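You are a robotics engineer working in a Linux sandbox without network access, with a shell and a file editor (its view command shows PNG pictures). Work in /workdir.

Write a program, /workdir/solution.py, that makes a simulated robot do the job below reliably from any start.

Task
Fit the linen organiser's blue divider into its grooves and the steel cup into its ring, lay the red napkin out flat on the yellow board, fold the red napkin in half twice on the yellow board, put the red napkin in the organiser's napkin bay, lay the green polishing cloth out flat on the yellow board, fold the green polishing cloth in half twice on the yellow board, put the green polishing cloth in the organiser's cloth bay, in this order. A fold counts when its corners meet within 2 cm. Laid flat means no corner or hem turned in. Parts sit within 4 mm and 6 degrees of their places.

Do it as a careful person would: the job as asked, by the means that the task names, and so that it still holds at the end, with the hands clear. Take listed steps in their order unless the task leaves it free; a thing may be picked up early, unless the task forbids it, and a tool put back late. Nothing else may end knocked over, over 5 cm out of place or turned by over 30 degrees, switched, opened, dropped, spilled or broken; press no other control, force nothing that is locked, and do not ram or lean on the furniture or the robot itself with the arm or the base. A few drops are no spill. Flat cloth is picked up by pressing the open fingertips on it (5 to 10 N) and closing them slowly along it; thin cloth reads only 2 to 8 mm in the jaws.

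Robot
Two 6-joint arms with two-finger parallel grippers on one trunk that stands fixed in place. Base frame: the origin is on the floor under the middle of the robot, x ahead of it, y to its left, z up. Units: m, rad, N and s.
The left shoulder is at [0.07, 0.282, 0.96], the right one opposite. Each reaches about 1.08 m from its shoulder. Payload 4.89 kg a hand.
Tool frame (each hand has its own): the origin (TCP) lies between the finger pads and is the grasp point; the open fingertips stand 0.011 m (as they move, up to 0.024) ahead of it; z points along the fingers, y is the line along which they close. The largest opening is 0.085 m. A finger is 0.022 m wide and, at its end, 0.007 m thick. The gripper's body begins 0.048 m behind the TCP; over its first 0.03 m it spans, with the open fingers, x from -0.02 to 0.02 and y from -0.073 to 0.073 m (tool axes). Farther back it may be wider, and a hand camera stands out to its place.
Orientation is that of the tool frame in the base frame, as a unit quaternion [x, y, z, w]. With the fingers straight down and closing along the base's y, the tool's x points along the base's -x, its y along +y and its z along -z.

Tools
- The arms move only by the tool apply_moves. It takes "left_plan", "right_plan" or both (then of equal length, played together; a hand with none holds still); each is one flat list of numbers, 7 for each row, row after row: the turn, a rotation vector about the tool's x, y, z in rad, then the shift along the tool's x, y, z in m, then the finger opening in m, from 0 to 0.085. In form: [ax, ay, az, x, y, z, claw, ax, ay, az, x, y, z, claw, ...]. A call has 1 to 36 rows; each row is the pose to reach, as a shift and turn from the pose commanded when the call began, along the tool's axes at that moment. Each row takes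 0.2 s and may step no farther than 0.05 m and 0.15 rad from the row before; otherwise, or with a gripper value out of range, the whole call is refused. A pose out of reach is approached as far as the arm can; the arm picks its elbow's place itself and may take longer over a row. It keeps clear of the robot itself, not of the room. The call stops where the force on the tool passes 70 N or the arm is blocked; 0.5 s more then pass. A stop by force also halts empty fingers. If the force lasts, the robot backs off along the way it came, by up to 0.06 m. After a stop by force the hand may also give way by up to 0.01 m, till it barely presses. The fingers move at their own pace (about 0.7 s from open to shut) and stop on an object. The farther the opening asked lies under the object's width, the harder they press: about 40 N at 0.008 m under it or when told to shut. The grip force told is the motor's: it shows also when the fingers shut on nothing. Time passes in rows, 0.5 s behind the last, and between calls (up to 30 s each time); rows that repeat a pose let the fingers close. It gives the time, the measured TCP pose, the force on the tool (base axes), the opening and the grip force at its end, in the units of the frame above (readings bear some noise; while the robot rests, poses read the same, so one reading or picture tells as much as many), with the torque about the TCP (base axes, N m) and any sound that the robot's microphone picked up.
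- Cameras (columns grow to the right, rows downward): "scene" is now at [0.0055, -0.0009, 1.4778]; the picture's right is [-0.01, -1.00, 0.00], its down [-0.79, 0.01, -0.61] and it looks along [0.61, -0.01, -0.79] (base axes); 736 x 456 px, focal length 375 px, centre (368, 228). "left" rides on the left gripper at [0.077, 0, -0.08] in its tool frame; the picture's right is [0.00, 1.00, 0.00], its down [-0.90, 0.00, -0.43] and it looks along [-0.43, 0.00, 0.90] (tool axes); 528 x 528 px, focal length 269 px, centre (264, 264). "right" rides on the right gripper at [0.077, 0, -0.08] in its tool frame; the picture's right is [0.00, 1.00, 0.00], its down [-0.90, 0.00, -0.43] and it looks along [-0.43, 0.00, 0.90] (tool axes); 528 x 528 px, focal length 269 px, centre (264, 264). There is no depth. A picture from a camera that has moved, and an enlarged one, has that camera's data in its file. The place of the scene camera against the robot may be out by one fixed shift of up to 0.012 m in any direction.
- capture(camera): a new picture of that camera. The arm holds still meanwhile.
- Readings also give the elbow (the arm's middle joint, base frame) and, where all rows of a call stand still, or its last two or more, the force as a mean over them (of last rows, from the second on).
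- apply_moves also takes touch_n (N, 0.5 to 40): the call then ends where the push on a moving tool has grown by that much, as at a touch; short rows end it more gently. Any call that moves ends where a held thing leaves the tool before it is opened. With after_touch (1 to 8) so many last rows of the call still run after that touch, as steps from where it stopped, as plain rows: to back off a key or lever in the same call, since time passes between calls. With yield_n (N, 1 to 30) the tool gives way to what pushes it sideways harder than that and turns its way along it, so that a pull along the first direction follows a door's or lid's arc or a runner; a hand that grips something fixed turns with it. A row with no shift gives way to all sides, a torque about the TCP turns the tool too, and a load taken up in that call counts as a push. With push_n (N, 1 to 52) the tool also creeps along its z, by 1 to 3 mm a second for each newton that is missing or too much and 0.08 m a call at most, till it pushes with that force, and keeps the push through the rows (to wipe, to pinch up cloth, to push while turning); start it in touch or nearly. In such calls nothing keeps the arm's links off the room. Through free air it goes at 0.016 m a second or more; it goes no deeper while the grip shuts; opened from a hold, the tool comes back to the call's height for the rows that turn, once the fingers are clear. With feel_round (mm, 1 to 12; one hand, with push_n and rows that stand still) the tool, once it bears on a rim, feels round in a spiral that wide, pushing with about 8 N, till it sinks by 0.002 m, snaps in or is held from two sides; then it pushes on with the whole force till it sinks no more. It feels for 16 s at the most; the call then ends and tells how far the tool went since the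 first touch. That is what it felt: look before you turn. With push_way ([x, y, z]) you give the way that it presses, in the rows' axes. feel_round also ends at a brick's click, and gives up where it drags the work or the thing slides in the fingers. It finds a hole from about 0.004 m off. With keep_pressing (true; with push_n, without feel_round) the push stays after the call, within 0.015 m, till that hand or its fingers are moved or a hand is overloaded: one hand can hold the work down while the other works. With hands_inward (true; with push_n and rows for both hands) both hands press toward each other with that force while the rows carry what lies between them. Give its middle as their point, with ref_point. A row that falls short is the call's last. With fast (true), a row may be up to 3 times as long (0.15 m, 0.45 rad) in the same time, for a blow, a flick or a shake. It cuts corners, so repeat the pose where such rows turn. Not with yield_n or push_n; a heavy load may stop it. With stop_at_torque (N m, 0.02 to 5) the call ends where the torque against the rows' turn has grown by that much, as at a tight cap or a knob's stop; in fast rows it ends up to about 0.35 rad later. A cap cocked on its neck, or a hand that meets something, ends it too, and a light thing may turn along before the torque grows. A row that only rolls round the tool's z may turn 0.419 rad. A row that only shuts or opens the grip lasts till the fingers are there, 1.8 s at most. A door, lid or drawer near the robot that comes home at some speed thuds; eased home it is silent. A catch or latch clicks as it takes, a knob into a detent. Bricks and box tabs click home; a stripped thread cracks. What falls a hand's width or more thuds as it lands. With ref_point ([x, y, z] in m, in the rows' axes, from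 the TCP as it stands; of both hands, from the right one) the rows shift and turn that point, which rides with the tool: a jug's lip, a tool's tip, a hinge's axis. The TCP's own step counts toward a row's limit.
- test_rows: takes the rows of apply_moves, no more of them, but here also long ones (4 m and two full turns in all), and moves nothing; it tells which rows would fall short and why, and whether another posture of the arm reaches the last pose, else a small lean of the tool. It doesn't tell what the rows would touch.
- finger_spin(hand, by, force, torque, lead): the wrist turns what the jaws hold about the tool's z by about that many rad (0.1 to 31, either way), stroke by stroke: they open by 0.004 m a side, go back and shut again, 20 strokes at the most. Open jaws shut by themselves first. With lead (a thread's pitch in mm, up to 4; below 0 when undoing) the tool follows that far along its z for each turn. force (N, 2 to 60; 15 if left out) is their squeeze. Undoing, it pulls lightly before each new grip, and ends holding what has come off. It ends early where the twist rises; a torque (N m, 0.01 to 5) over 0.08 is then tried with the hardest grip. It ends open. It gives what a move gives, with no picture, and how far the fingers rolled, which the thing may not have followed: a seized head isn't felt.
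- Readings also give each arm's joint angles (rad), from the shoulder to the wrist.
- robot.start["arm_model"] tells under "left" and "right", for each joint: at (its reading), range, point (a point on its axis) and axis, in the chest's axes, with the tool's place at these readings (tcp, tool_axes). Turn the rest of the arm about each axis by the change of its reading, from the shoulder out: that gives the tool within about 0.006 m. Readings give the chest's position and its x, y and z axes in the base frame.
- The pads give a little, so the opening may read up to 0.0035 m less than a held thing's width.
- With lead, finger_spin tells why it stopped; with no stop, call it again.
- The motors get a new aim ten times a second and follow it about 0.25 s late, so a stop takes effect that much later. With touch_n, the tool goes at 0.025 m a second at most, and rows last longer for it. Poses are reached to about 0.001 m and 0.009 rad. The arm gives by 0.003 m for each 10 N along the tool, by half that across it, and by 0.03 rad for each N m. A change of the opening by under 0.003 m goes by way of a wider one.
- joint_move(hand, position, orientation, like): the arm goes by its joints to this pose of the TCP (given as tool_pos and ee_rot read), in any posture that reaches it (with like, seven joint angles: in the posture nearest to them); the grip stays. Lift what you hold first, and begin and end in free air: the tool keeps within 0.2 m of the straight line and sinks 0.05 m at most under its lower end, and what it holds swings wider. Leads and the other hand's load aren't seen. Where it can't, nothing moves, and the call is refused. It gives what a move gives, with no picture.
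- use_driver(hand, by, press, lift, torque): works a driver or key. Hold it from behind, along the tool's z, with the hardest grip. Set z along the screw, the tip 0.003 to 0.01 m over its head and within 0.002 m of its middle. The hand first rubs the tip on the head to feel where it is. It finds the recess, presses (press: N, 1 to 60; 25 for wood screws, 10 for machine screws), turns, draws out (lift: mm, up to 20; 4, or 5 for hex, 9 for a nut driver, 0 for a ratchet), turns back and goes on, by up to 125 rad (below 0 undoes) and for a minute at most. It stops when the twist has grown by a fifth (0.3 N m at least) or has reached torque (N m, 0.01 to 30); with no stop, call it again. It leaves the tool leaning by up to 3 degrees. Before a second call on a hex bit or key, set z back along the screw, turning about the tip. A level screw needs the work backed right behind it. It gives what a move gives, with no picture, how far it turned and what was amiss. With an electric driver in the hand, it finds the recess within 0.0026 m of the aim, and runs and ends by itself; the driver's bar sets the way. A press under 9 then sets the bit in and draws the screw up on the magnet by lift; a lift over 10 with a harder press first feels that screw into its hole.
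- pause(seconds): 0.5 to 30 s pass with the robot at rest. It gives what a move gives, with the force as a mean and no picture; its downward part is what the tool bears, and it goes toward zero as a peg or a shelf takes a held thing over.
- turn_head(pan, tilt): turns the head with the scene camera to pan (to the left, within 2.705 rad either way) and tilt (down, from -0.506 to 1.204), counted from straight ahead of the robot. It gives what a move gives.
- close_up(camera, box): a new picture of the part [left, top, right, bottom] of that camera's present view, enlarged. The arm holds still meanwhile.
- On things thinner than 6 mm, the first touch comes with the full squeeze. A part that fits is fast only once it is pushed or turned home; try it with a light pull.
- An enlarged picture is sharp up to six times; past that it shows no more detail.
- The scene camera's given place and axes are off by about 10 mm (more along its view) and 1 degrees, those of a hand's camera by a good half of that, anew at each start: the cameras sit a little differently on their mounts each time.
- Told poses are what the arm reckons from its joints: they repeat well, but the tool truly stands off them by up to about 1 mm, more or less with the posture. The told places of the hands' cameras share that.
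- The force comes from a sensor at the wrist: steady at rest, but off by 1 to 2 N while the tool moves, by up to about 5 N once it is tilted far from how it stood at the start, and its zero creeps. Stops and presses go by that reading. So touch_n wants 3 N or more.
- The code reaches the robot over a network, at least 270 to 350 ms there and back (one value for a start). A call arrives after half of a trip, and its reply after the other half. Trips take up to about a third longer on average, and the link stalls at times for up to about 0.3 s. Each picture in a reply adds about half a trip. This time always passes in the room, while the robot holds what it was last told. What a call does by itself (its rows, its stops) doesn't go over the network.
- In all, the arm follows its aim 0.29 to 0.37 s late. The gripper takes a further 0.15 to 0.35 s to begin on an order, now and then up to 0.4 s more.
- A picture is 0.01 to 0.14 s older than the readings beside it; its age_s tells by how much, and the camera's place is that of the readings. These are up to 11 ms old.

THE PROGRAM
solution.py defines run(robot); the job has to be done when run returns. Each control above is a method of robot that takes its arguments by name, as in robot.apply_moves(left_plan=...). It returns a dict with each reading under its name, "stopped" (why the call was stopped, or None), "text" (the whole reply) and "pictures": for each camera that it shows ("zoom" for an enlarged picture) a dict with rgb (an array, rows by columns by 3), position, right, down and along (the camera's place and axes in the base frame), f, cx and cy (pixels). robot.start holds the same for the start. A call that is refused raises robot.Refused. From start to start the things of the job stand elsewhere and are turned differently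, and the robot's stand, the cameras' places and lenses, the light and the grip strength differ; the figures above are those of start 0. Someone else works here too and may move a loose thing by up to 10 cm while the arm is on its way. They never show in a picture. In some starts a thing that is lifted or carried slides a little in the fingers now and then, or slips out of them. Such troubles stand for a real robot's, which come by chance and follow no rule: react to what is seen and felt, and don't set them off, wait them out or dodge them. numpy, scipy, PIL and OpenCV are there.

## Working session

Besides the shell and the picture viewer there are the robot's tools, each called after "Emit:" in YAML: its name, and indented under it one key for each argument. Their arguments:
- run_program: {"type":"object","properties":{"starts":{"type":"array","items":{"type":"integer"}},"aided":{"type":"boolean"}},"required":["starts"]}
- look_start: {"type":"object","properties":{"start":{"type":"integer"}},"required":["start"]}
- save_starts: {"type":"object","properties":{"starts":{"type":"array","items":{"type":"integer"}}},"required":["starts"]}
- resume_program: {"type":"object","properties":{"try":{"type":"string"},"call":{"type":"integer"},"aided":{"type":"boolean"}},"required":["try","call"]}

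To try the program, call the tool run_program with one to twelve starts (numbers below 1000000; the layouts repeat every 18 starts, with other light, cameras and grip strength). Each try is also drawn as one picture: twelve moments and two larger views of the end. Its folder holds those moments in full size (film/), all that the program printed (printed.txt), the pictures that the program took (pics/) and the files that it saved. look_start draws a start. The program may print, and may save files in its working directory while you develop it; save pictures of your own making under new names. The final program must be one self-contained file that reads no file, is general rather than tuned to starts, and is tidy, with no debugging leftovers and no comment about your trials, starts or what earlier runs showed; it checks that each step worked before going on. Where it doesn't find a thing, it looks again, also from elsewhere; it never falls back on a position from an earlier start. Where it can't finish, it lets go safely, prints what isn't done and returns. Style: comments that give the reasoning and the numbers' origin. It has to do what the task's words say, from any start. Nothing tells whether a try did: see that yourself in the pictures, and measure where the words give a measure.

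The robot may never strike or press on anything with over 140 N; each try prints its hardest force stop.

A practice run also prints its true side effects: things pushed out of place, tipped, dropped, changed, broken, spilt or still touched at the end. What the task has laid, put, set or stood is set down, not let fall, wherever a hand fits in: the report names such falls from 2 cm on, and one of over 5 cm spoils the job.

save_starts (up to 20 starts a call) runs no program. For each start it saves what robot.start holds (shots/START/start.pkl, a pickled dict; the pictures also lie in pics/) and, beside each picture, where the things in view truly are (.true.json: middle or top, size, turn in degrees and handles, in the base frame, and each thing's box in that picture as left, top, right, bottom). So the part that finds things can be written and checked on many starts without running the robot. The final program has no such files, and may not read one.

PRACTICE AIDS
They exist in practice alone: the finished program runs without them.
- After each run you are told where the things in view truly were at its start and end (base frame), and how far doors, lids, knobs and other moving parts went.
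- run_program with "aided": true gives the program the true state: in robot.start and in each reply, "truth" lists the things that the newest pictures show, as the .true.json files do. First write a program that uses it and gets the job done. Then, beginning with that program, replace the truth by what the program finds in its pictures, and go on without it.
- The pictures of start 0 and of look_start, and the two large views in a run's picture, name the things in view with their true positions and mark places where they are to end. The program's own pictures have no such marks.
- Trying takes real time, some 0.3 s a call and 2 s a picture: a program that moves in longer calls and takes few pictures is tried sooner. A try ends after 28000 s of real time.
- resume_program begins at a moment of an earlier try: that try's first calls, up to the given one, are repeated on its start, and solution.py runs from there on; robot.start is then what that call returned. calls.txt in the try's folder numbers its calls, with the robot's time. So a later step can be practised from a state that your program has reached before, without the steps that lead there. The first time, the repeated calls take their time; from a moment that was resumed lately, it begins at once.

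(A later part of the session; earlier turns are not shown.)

View /workdir/sheets/stages_105_0.png

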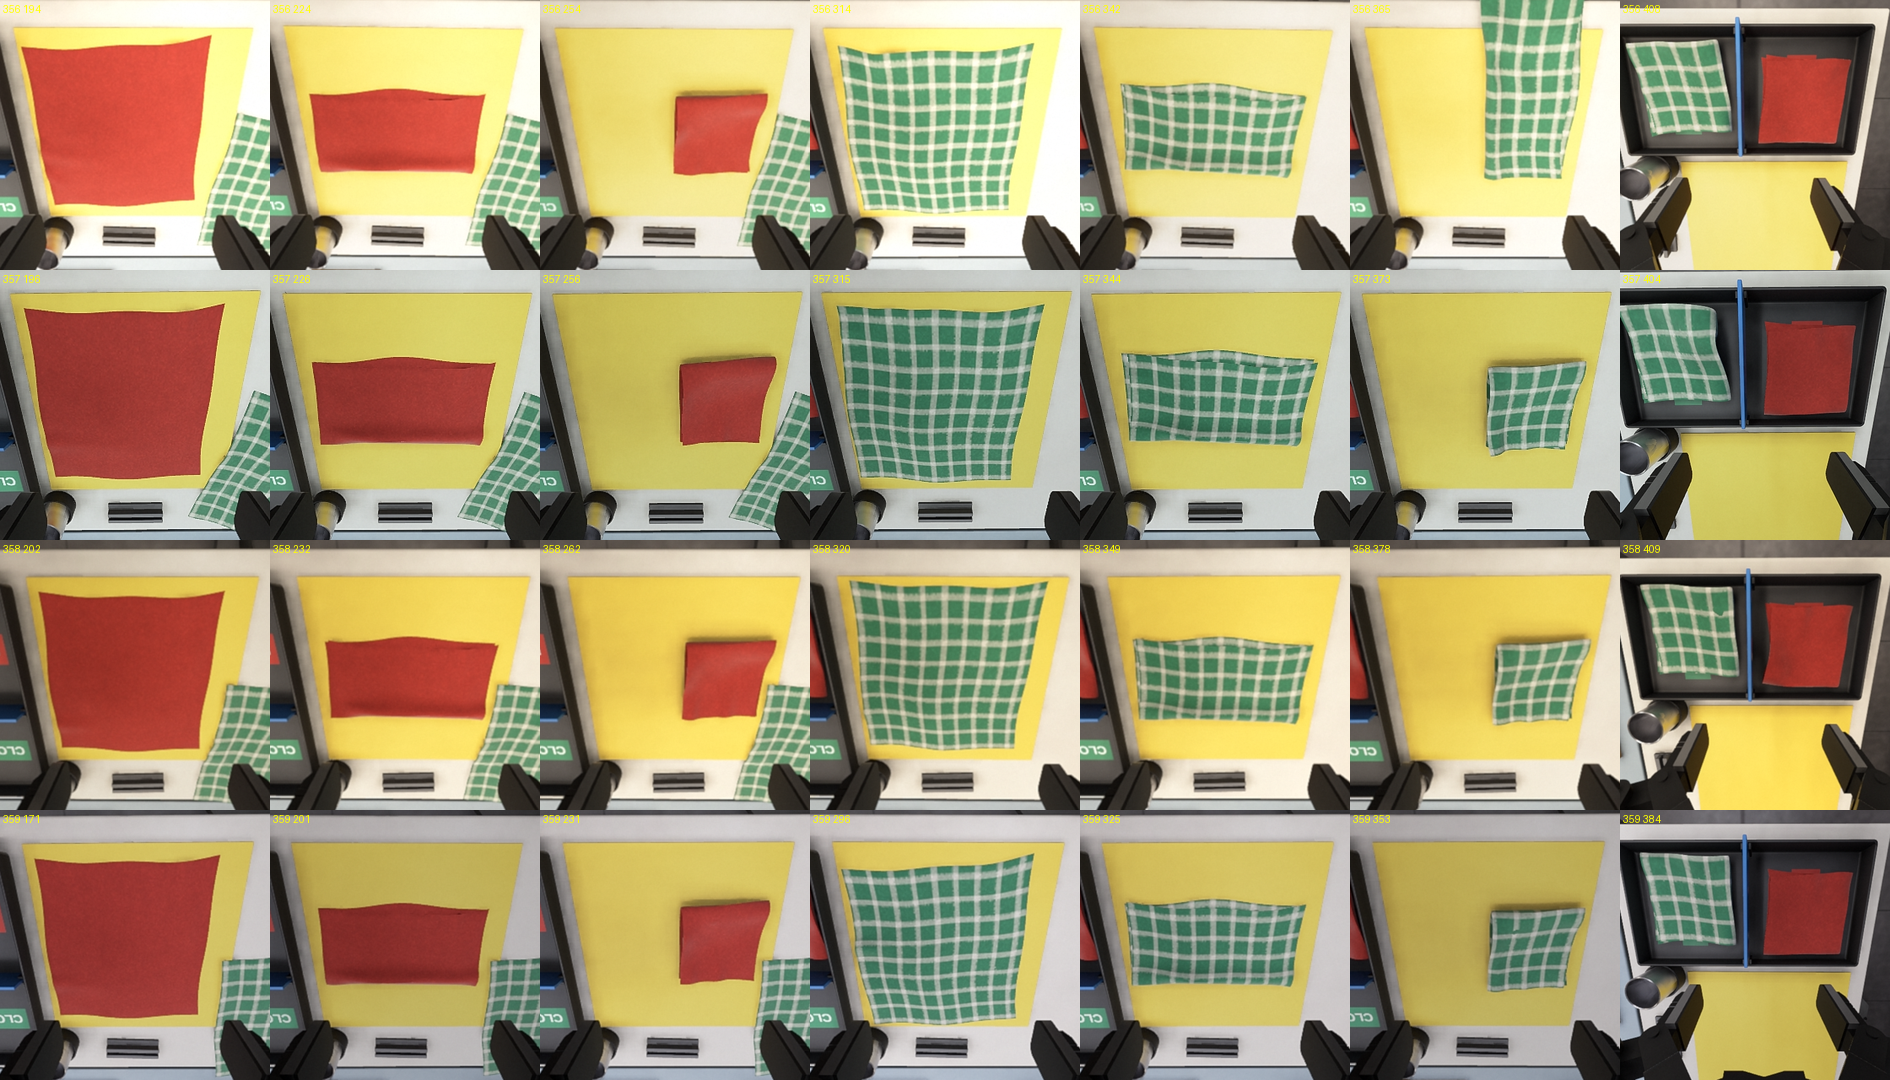

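View /workdir/sheets/stages_105_1.png

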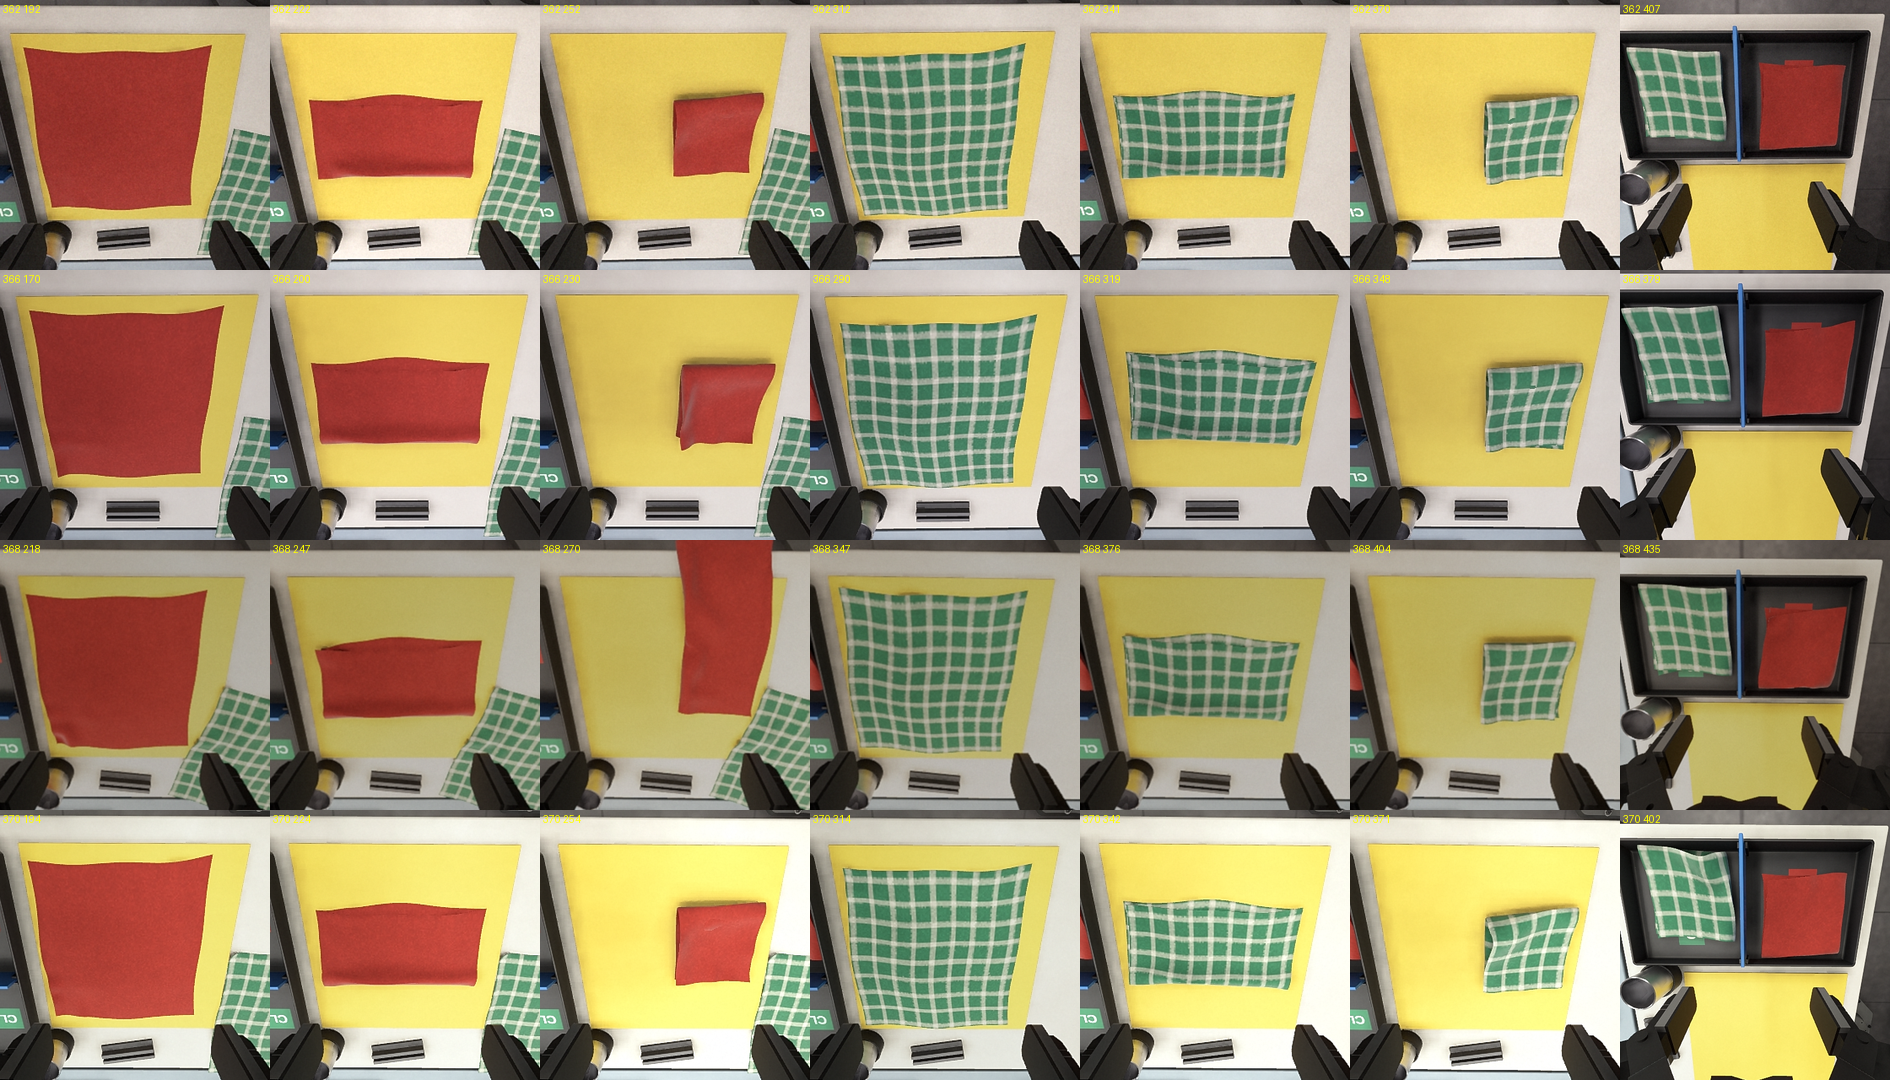

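View /workdir/sheets/stages_105_2.png

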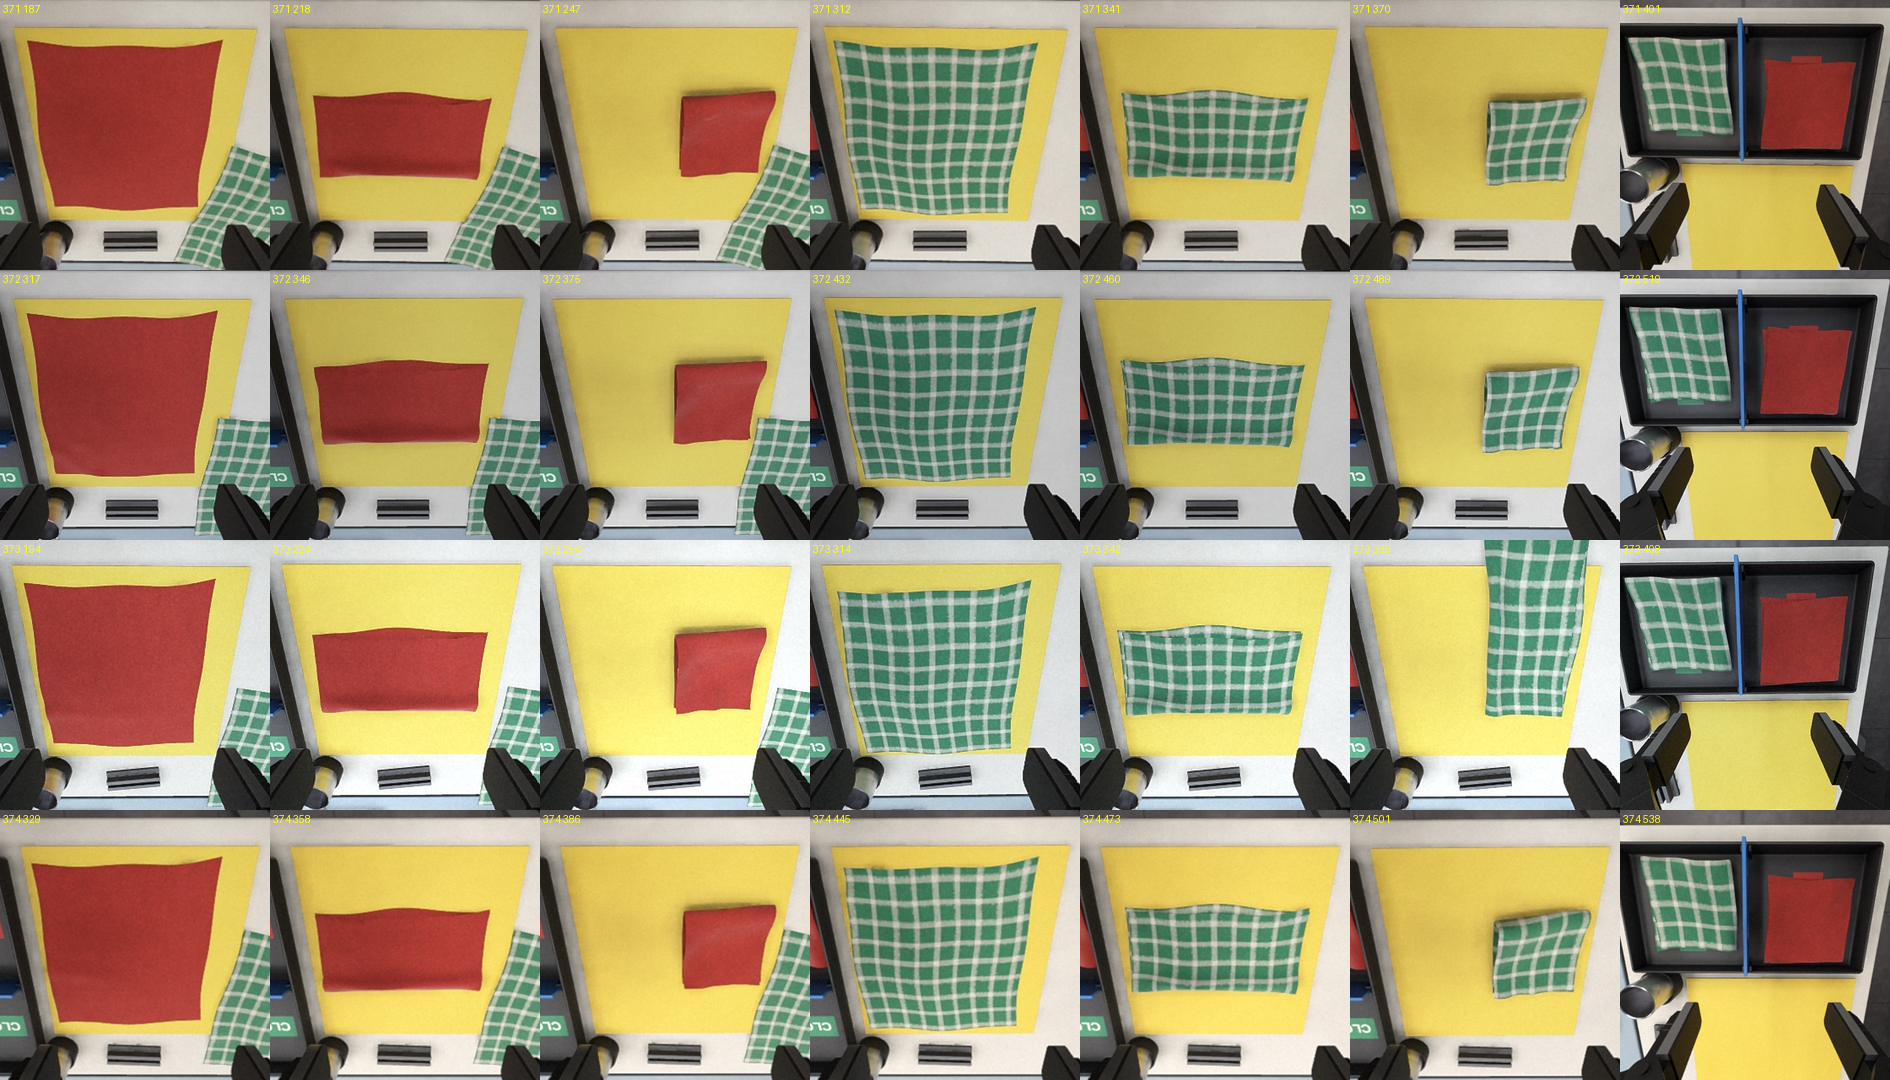

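View /workdir/sheets/c372.png

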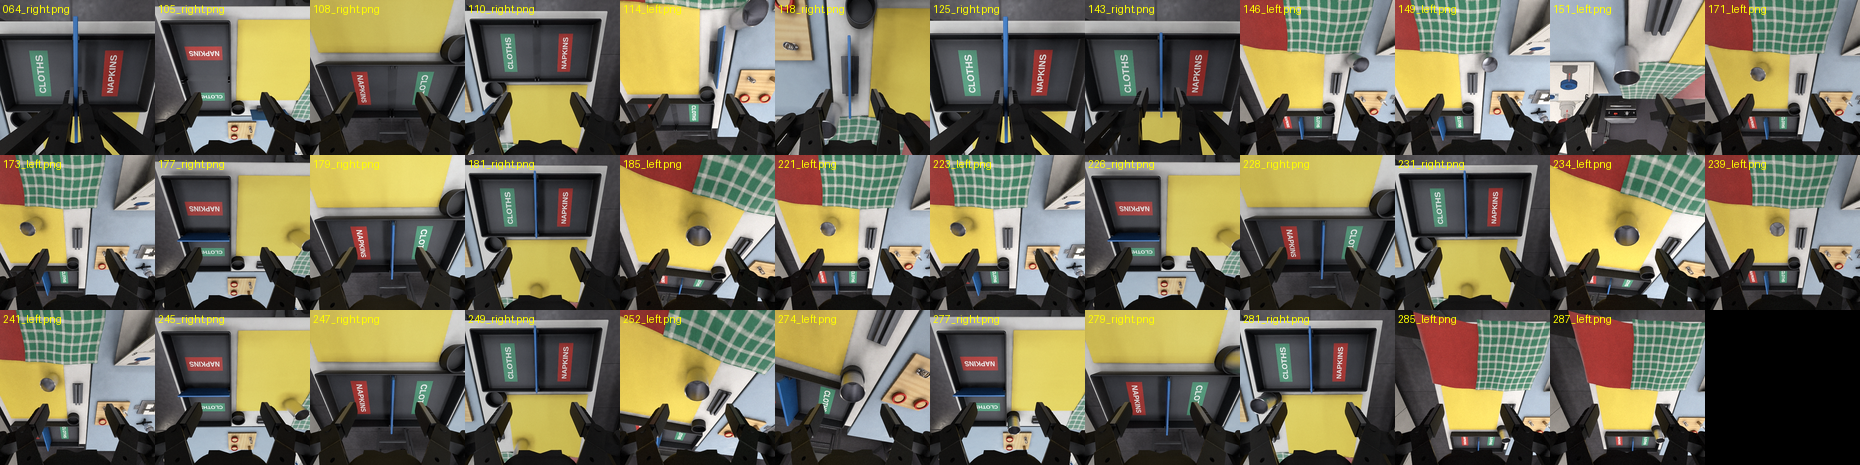

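View /workdir/sheets/c374.png

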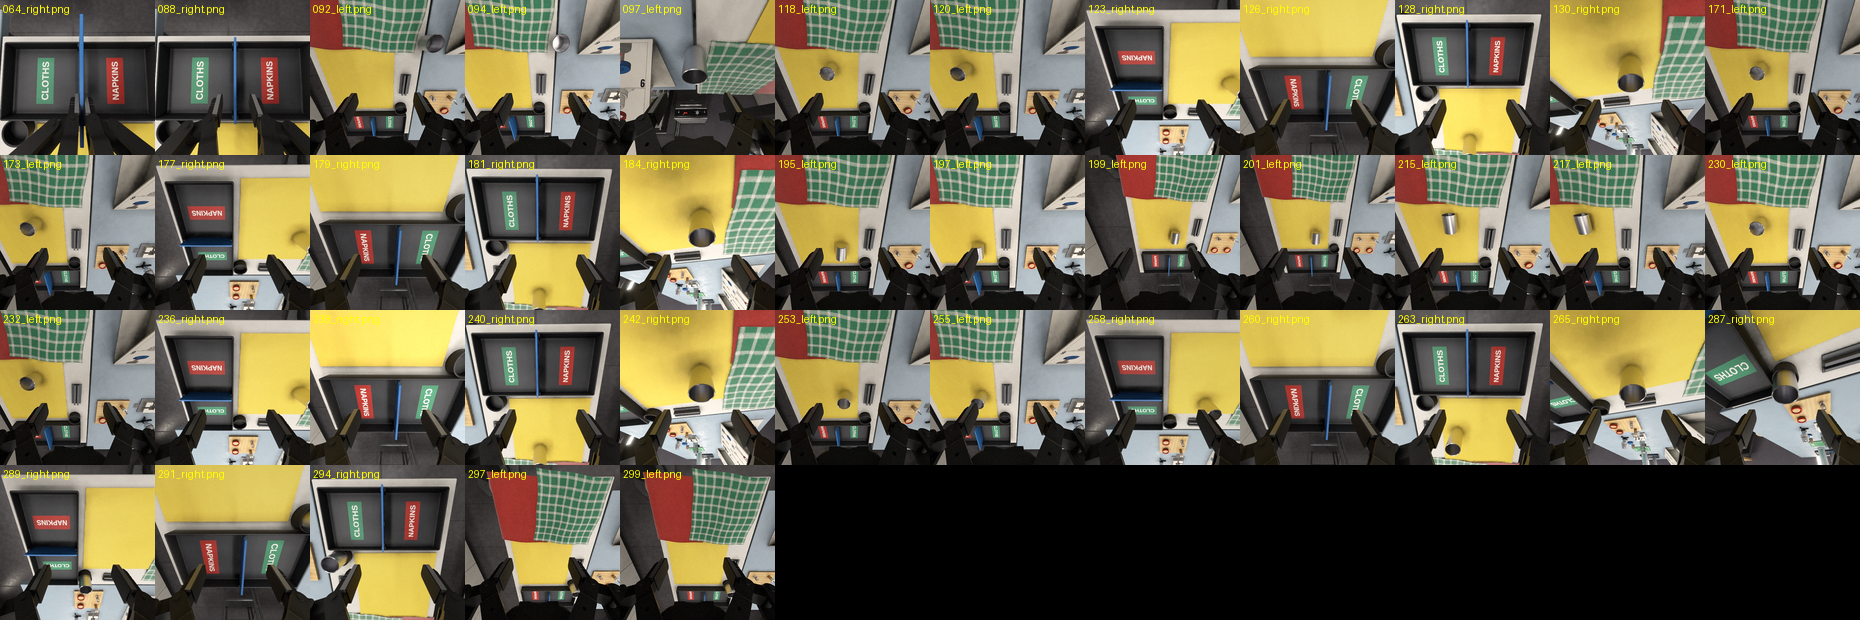

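View /workdir/sheets/c358.png

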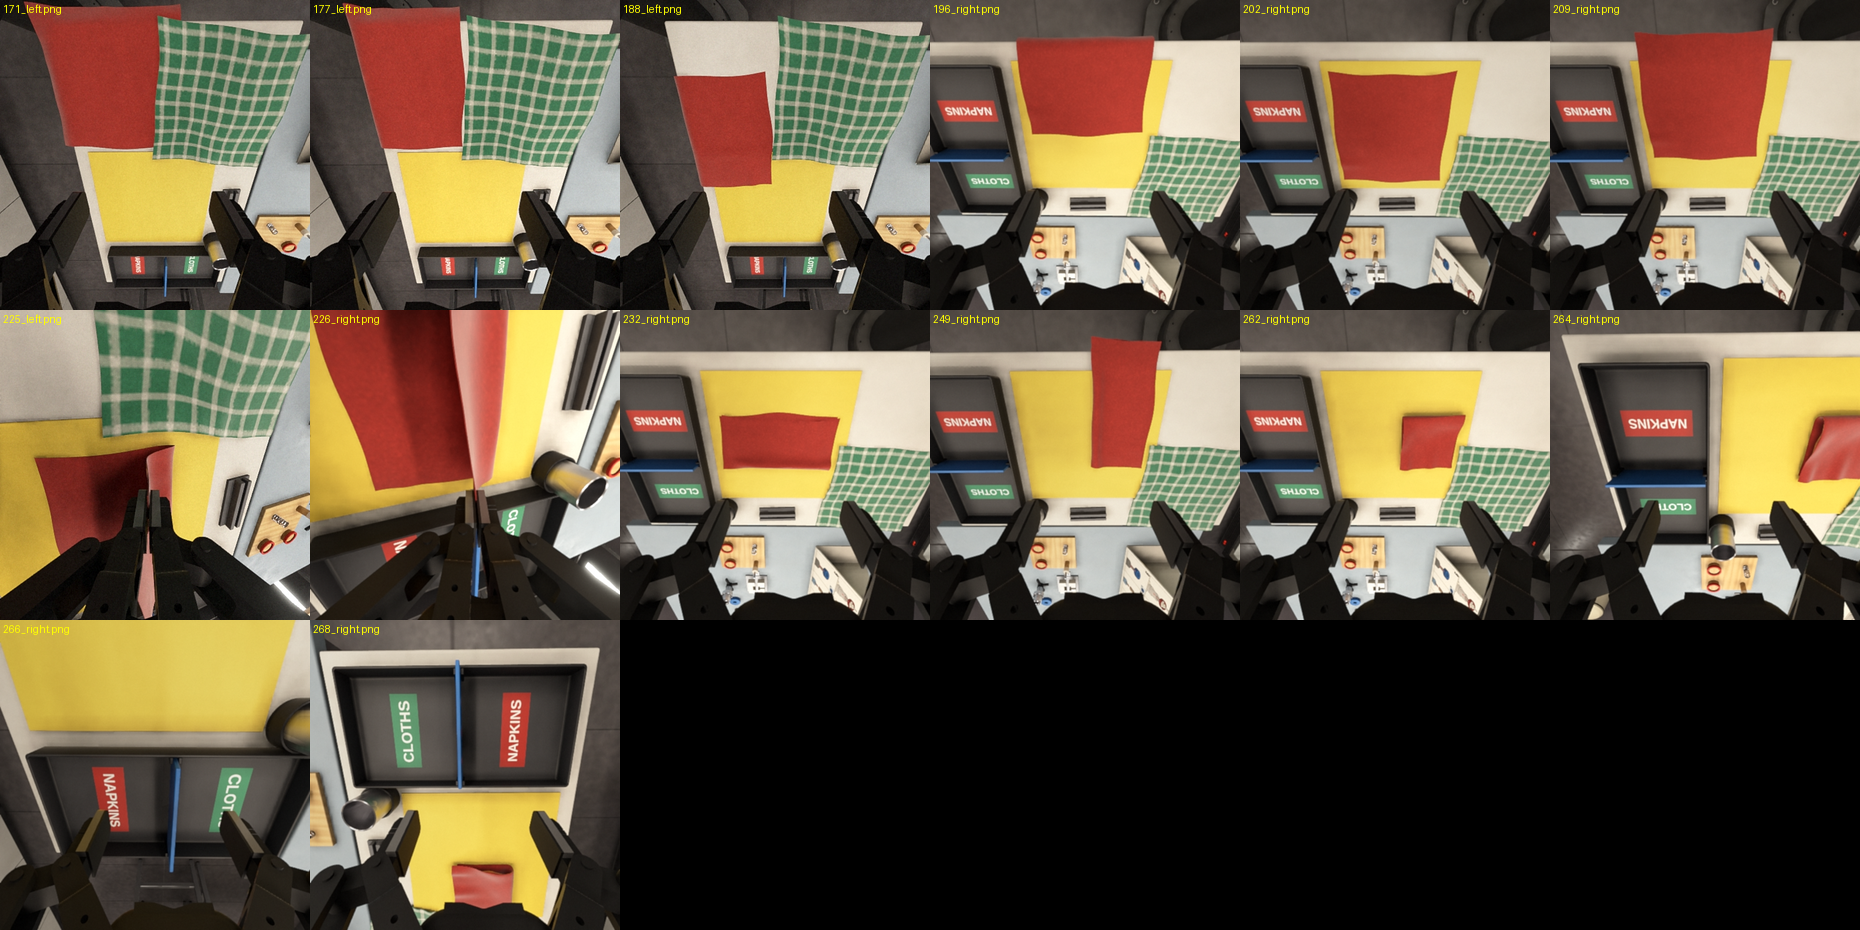

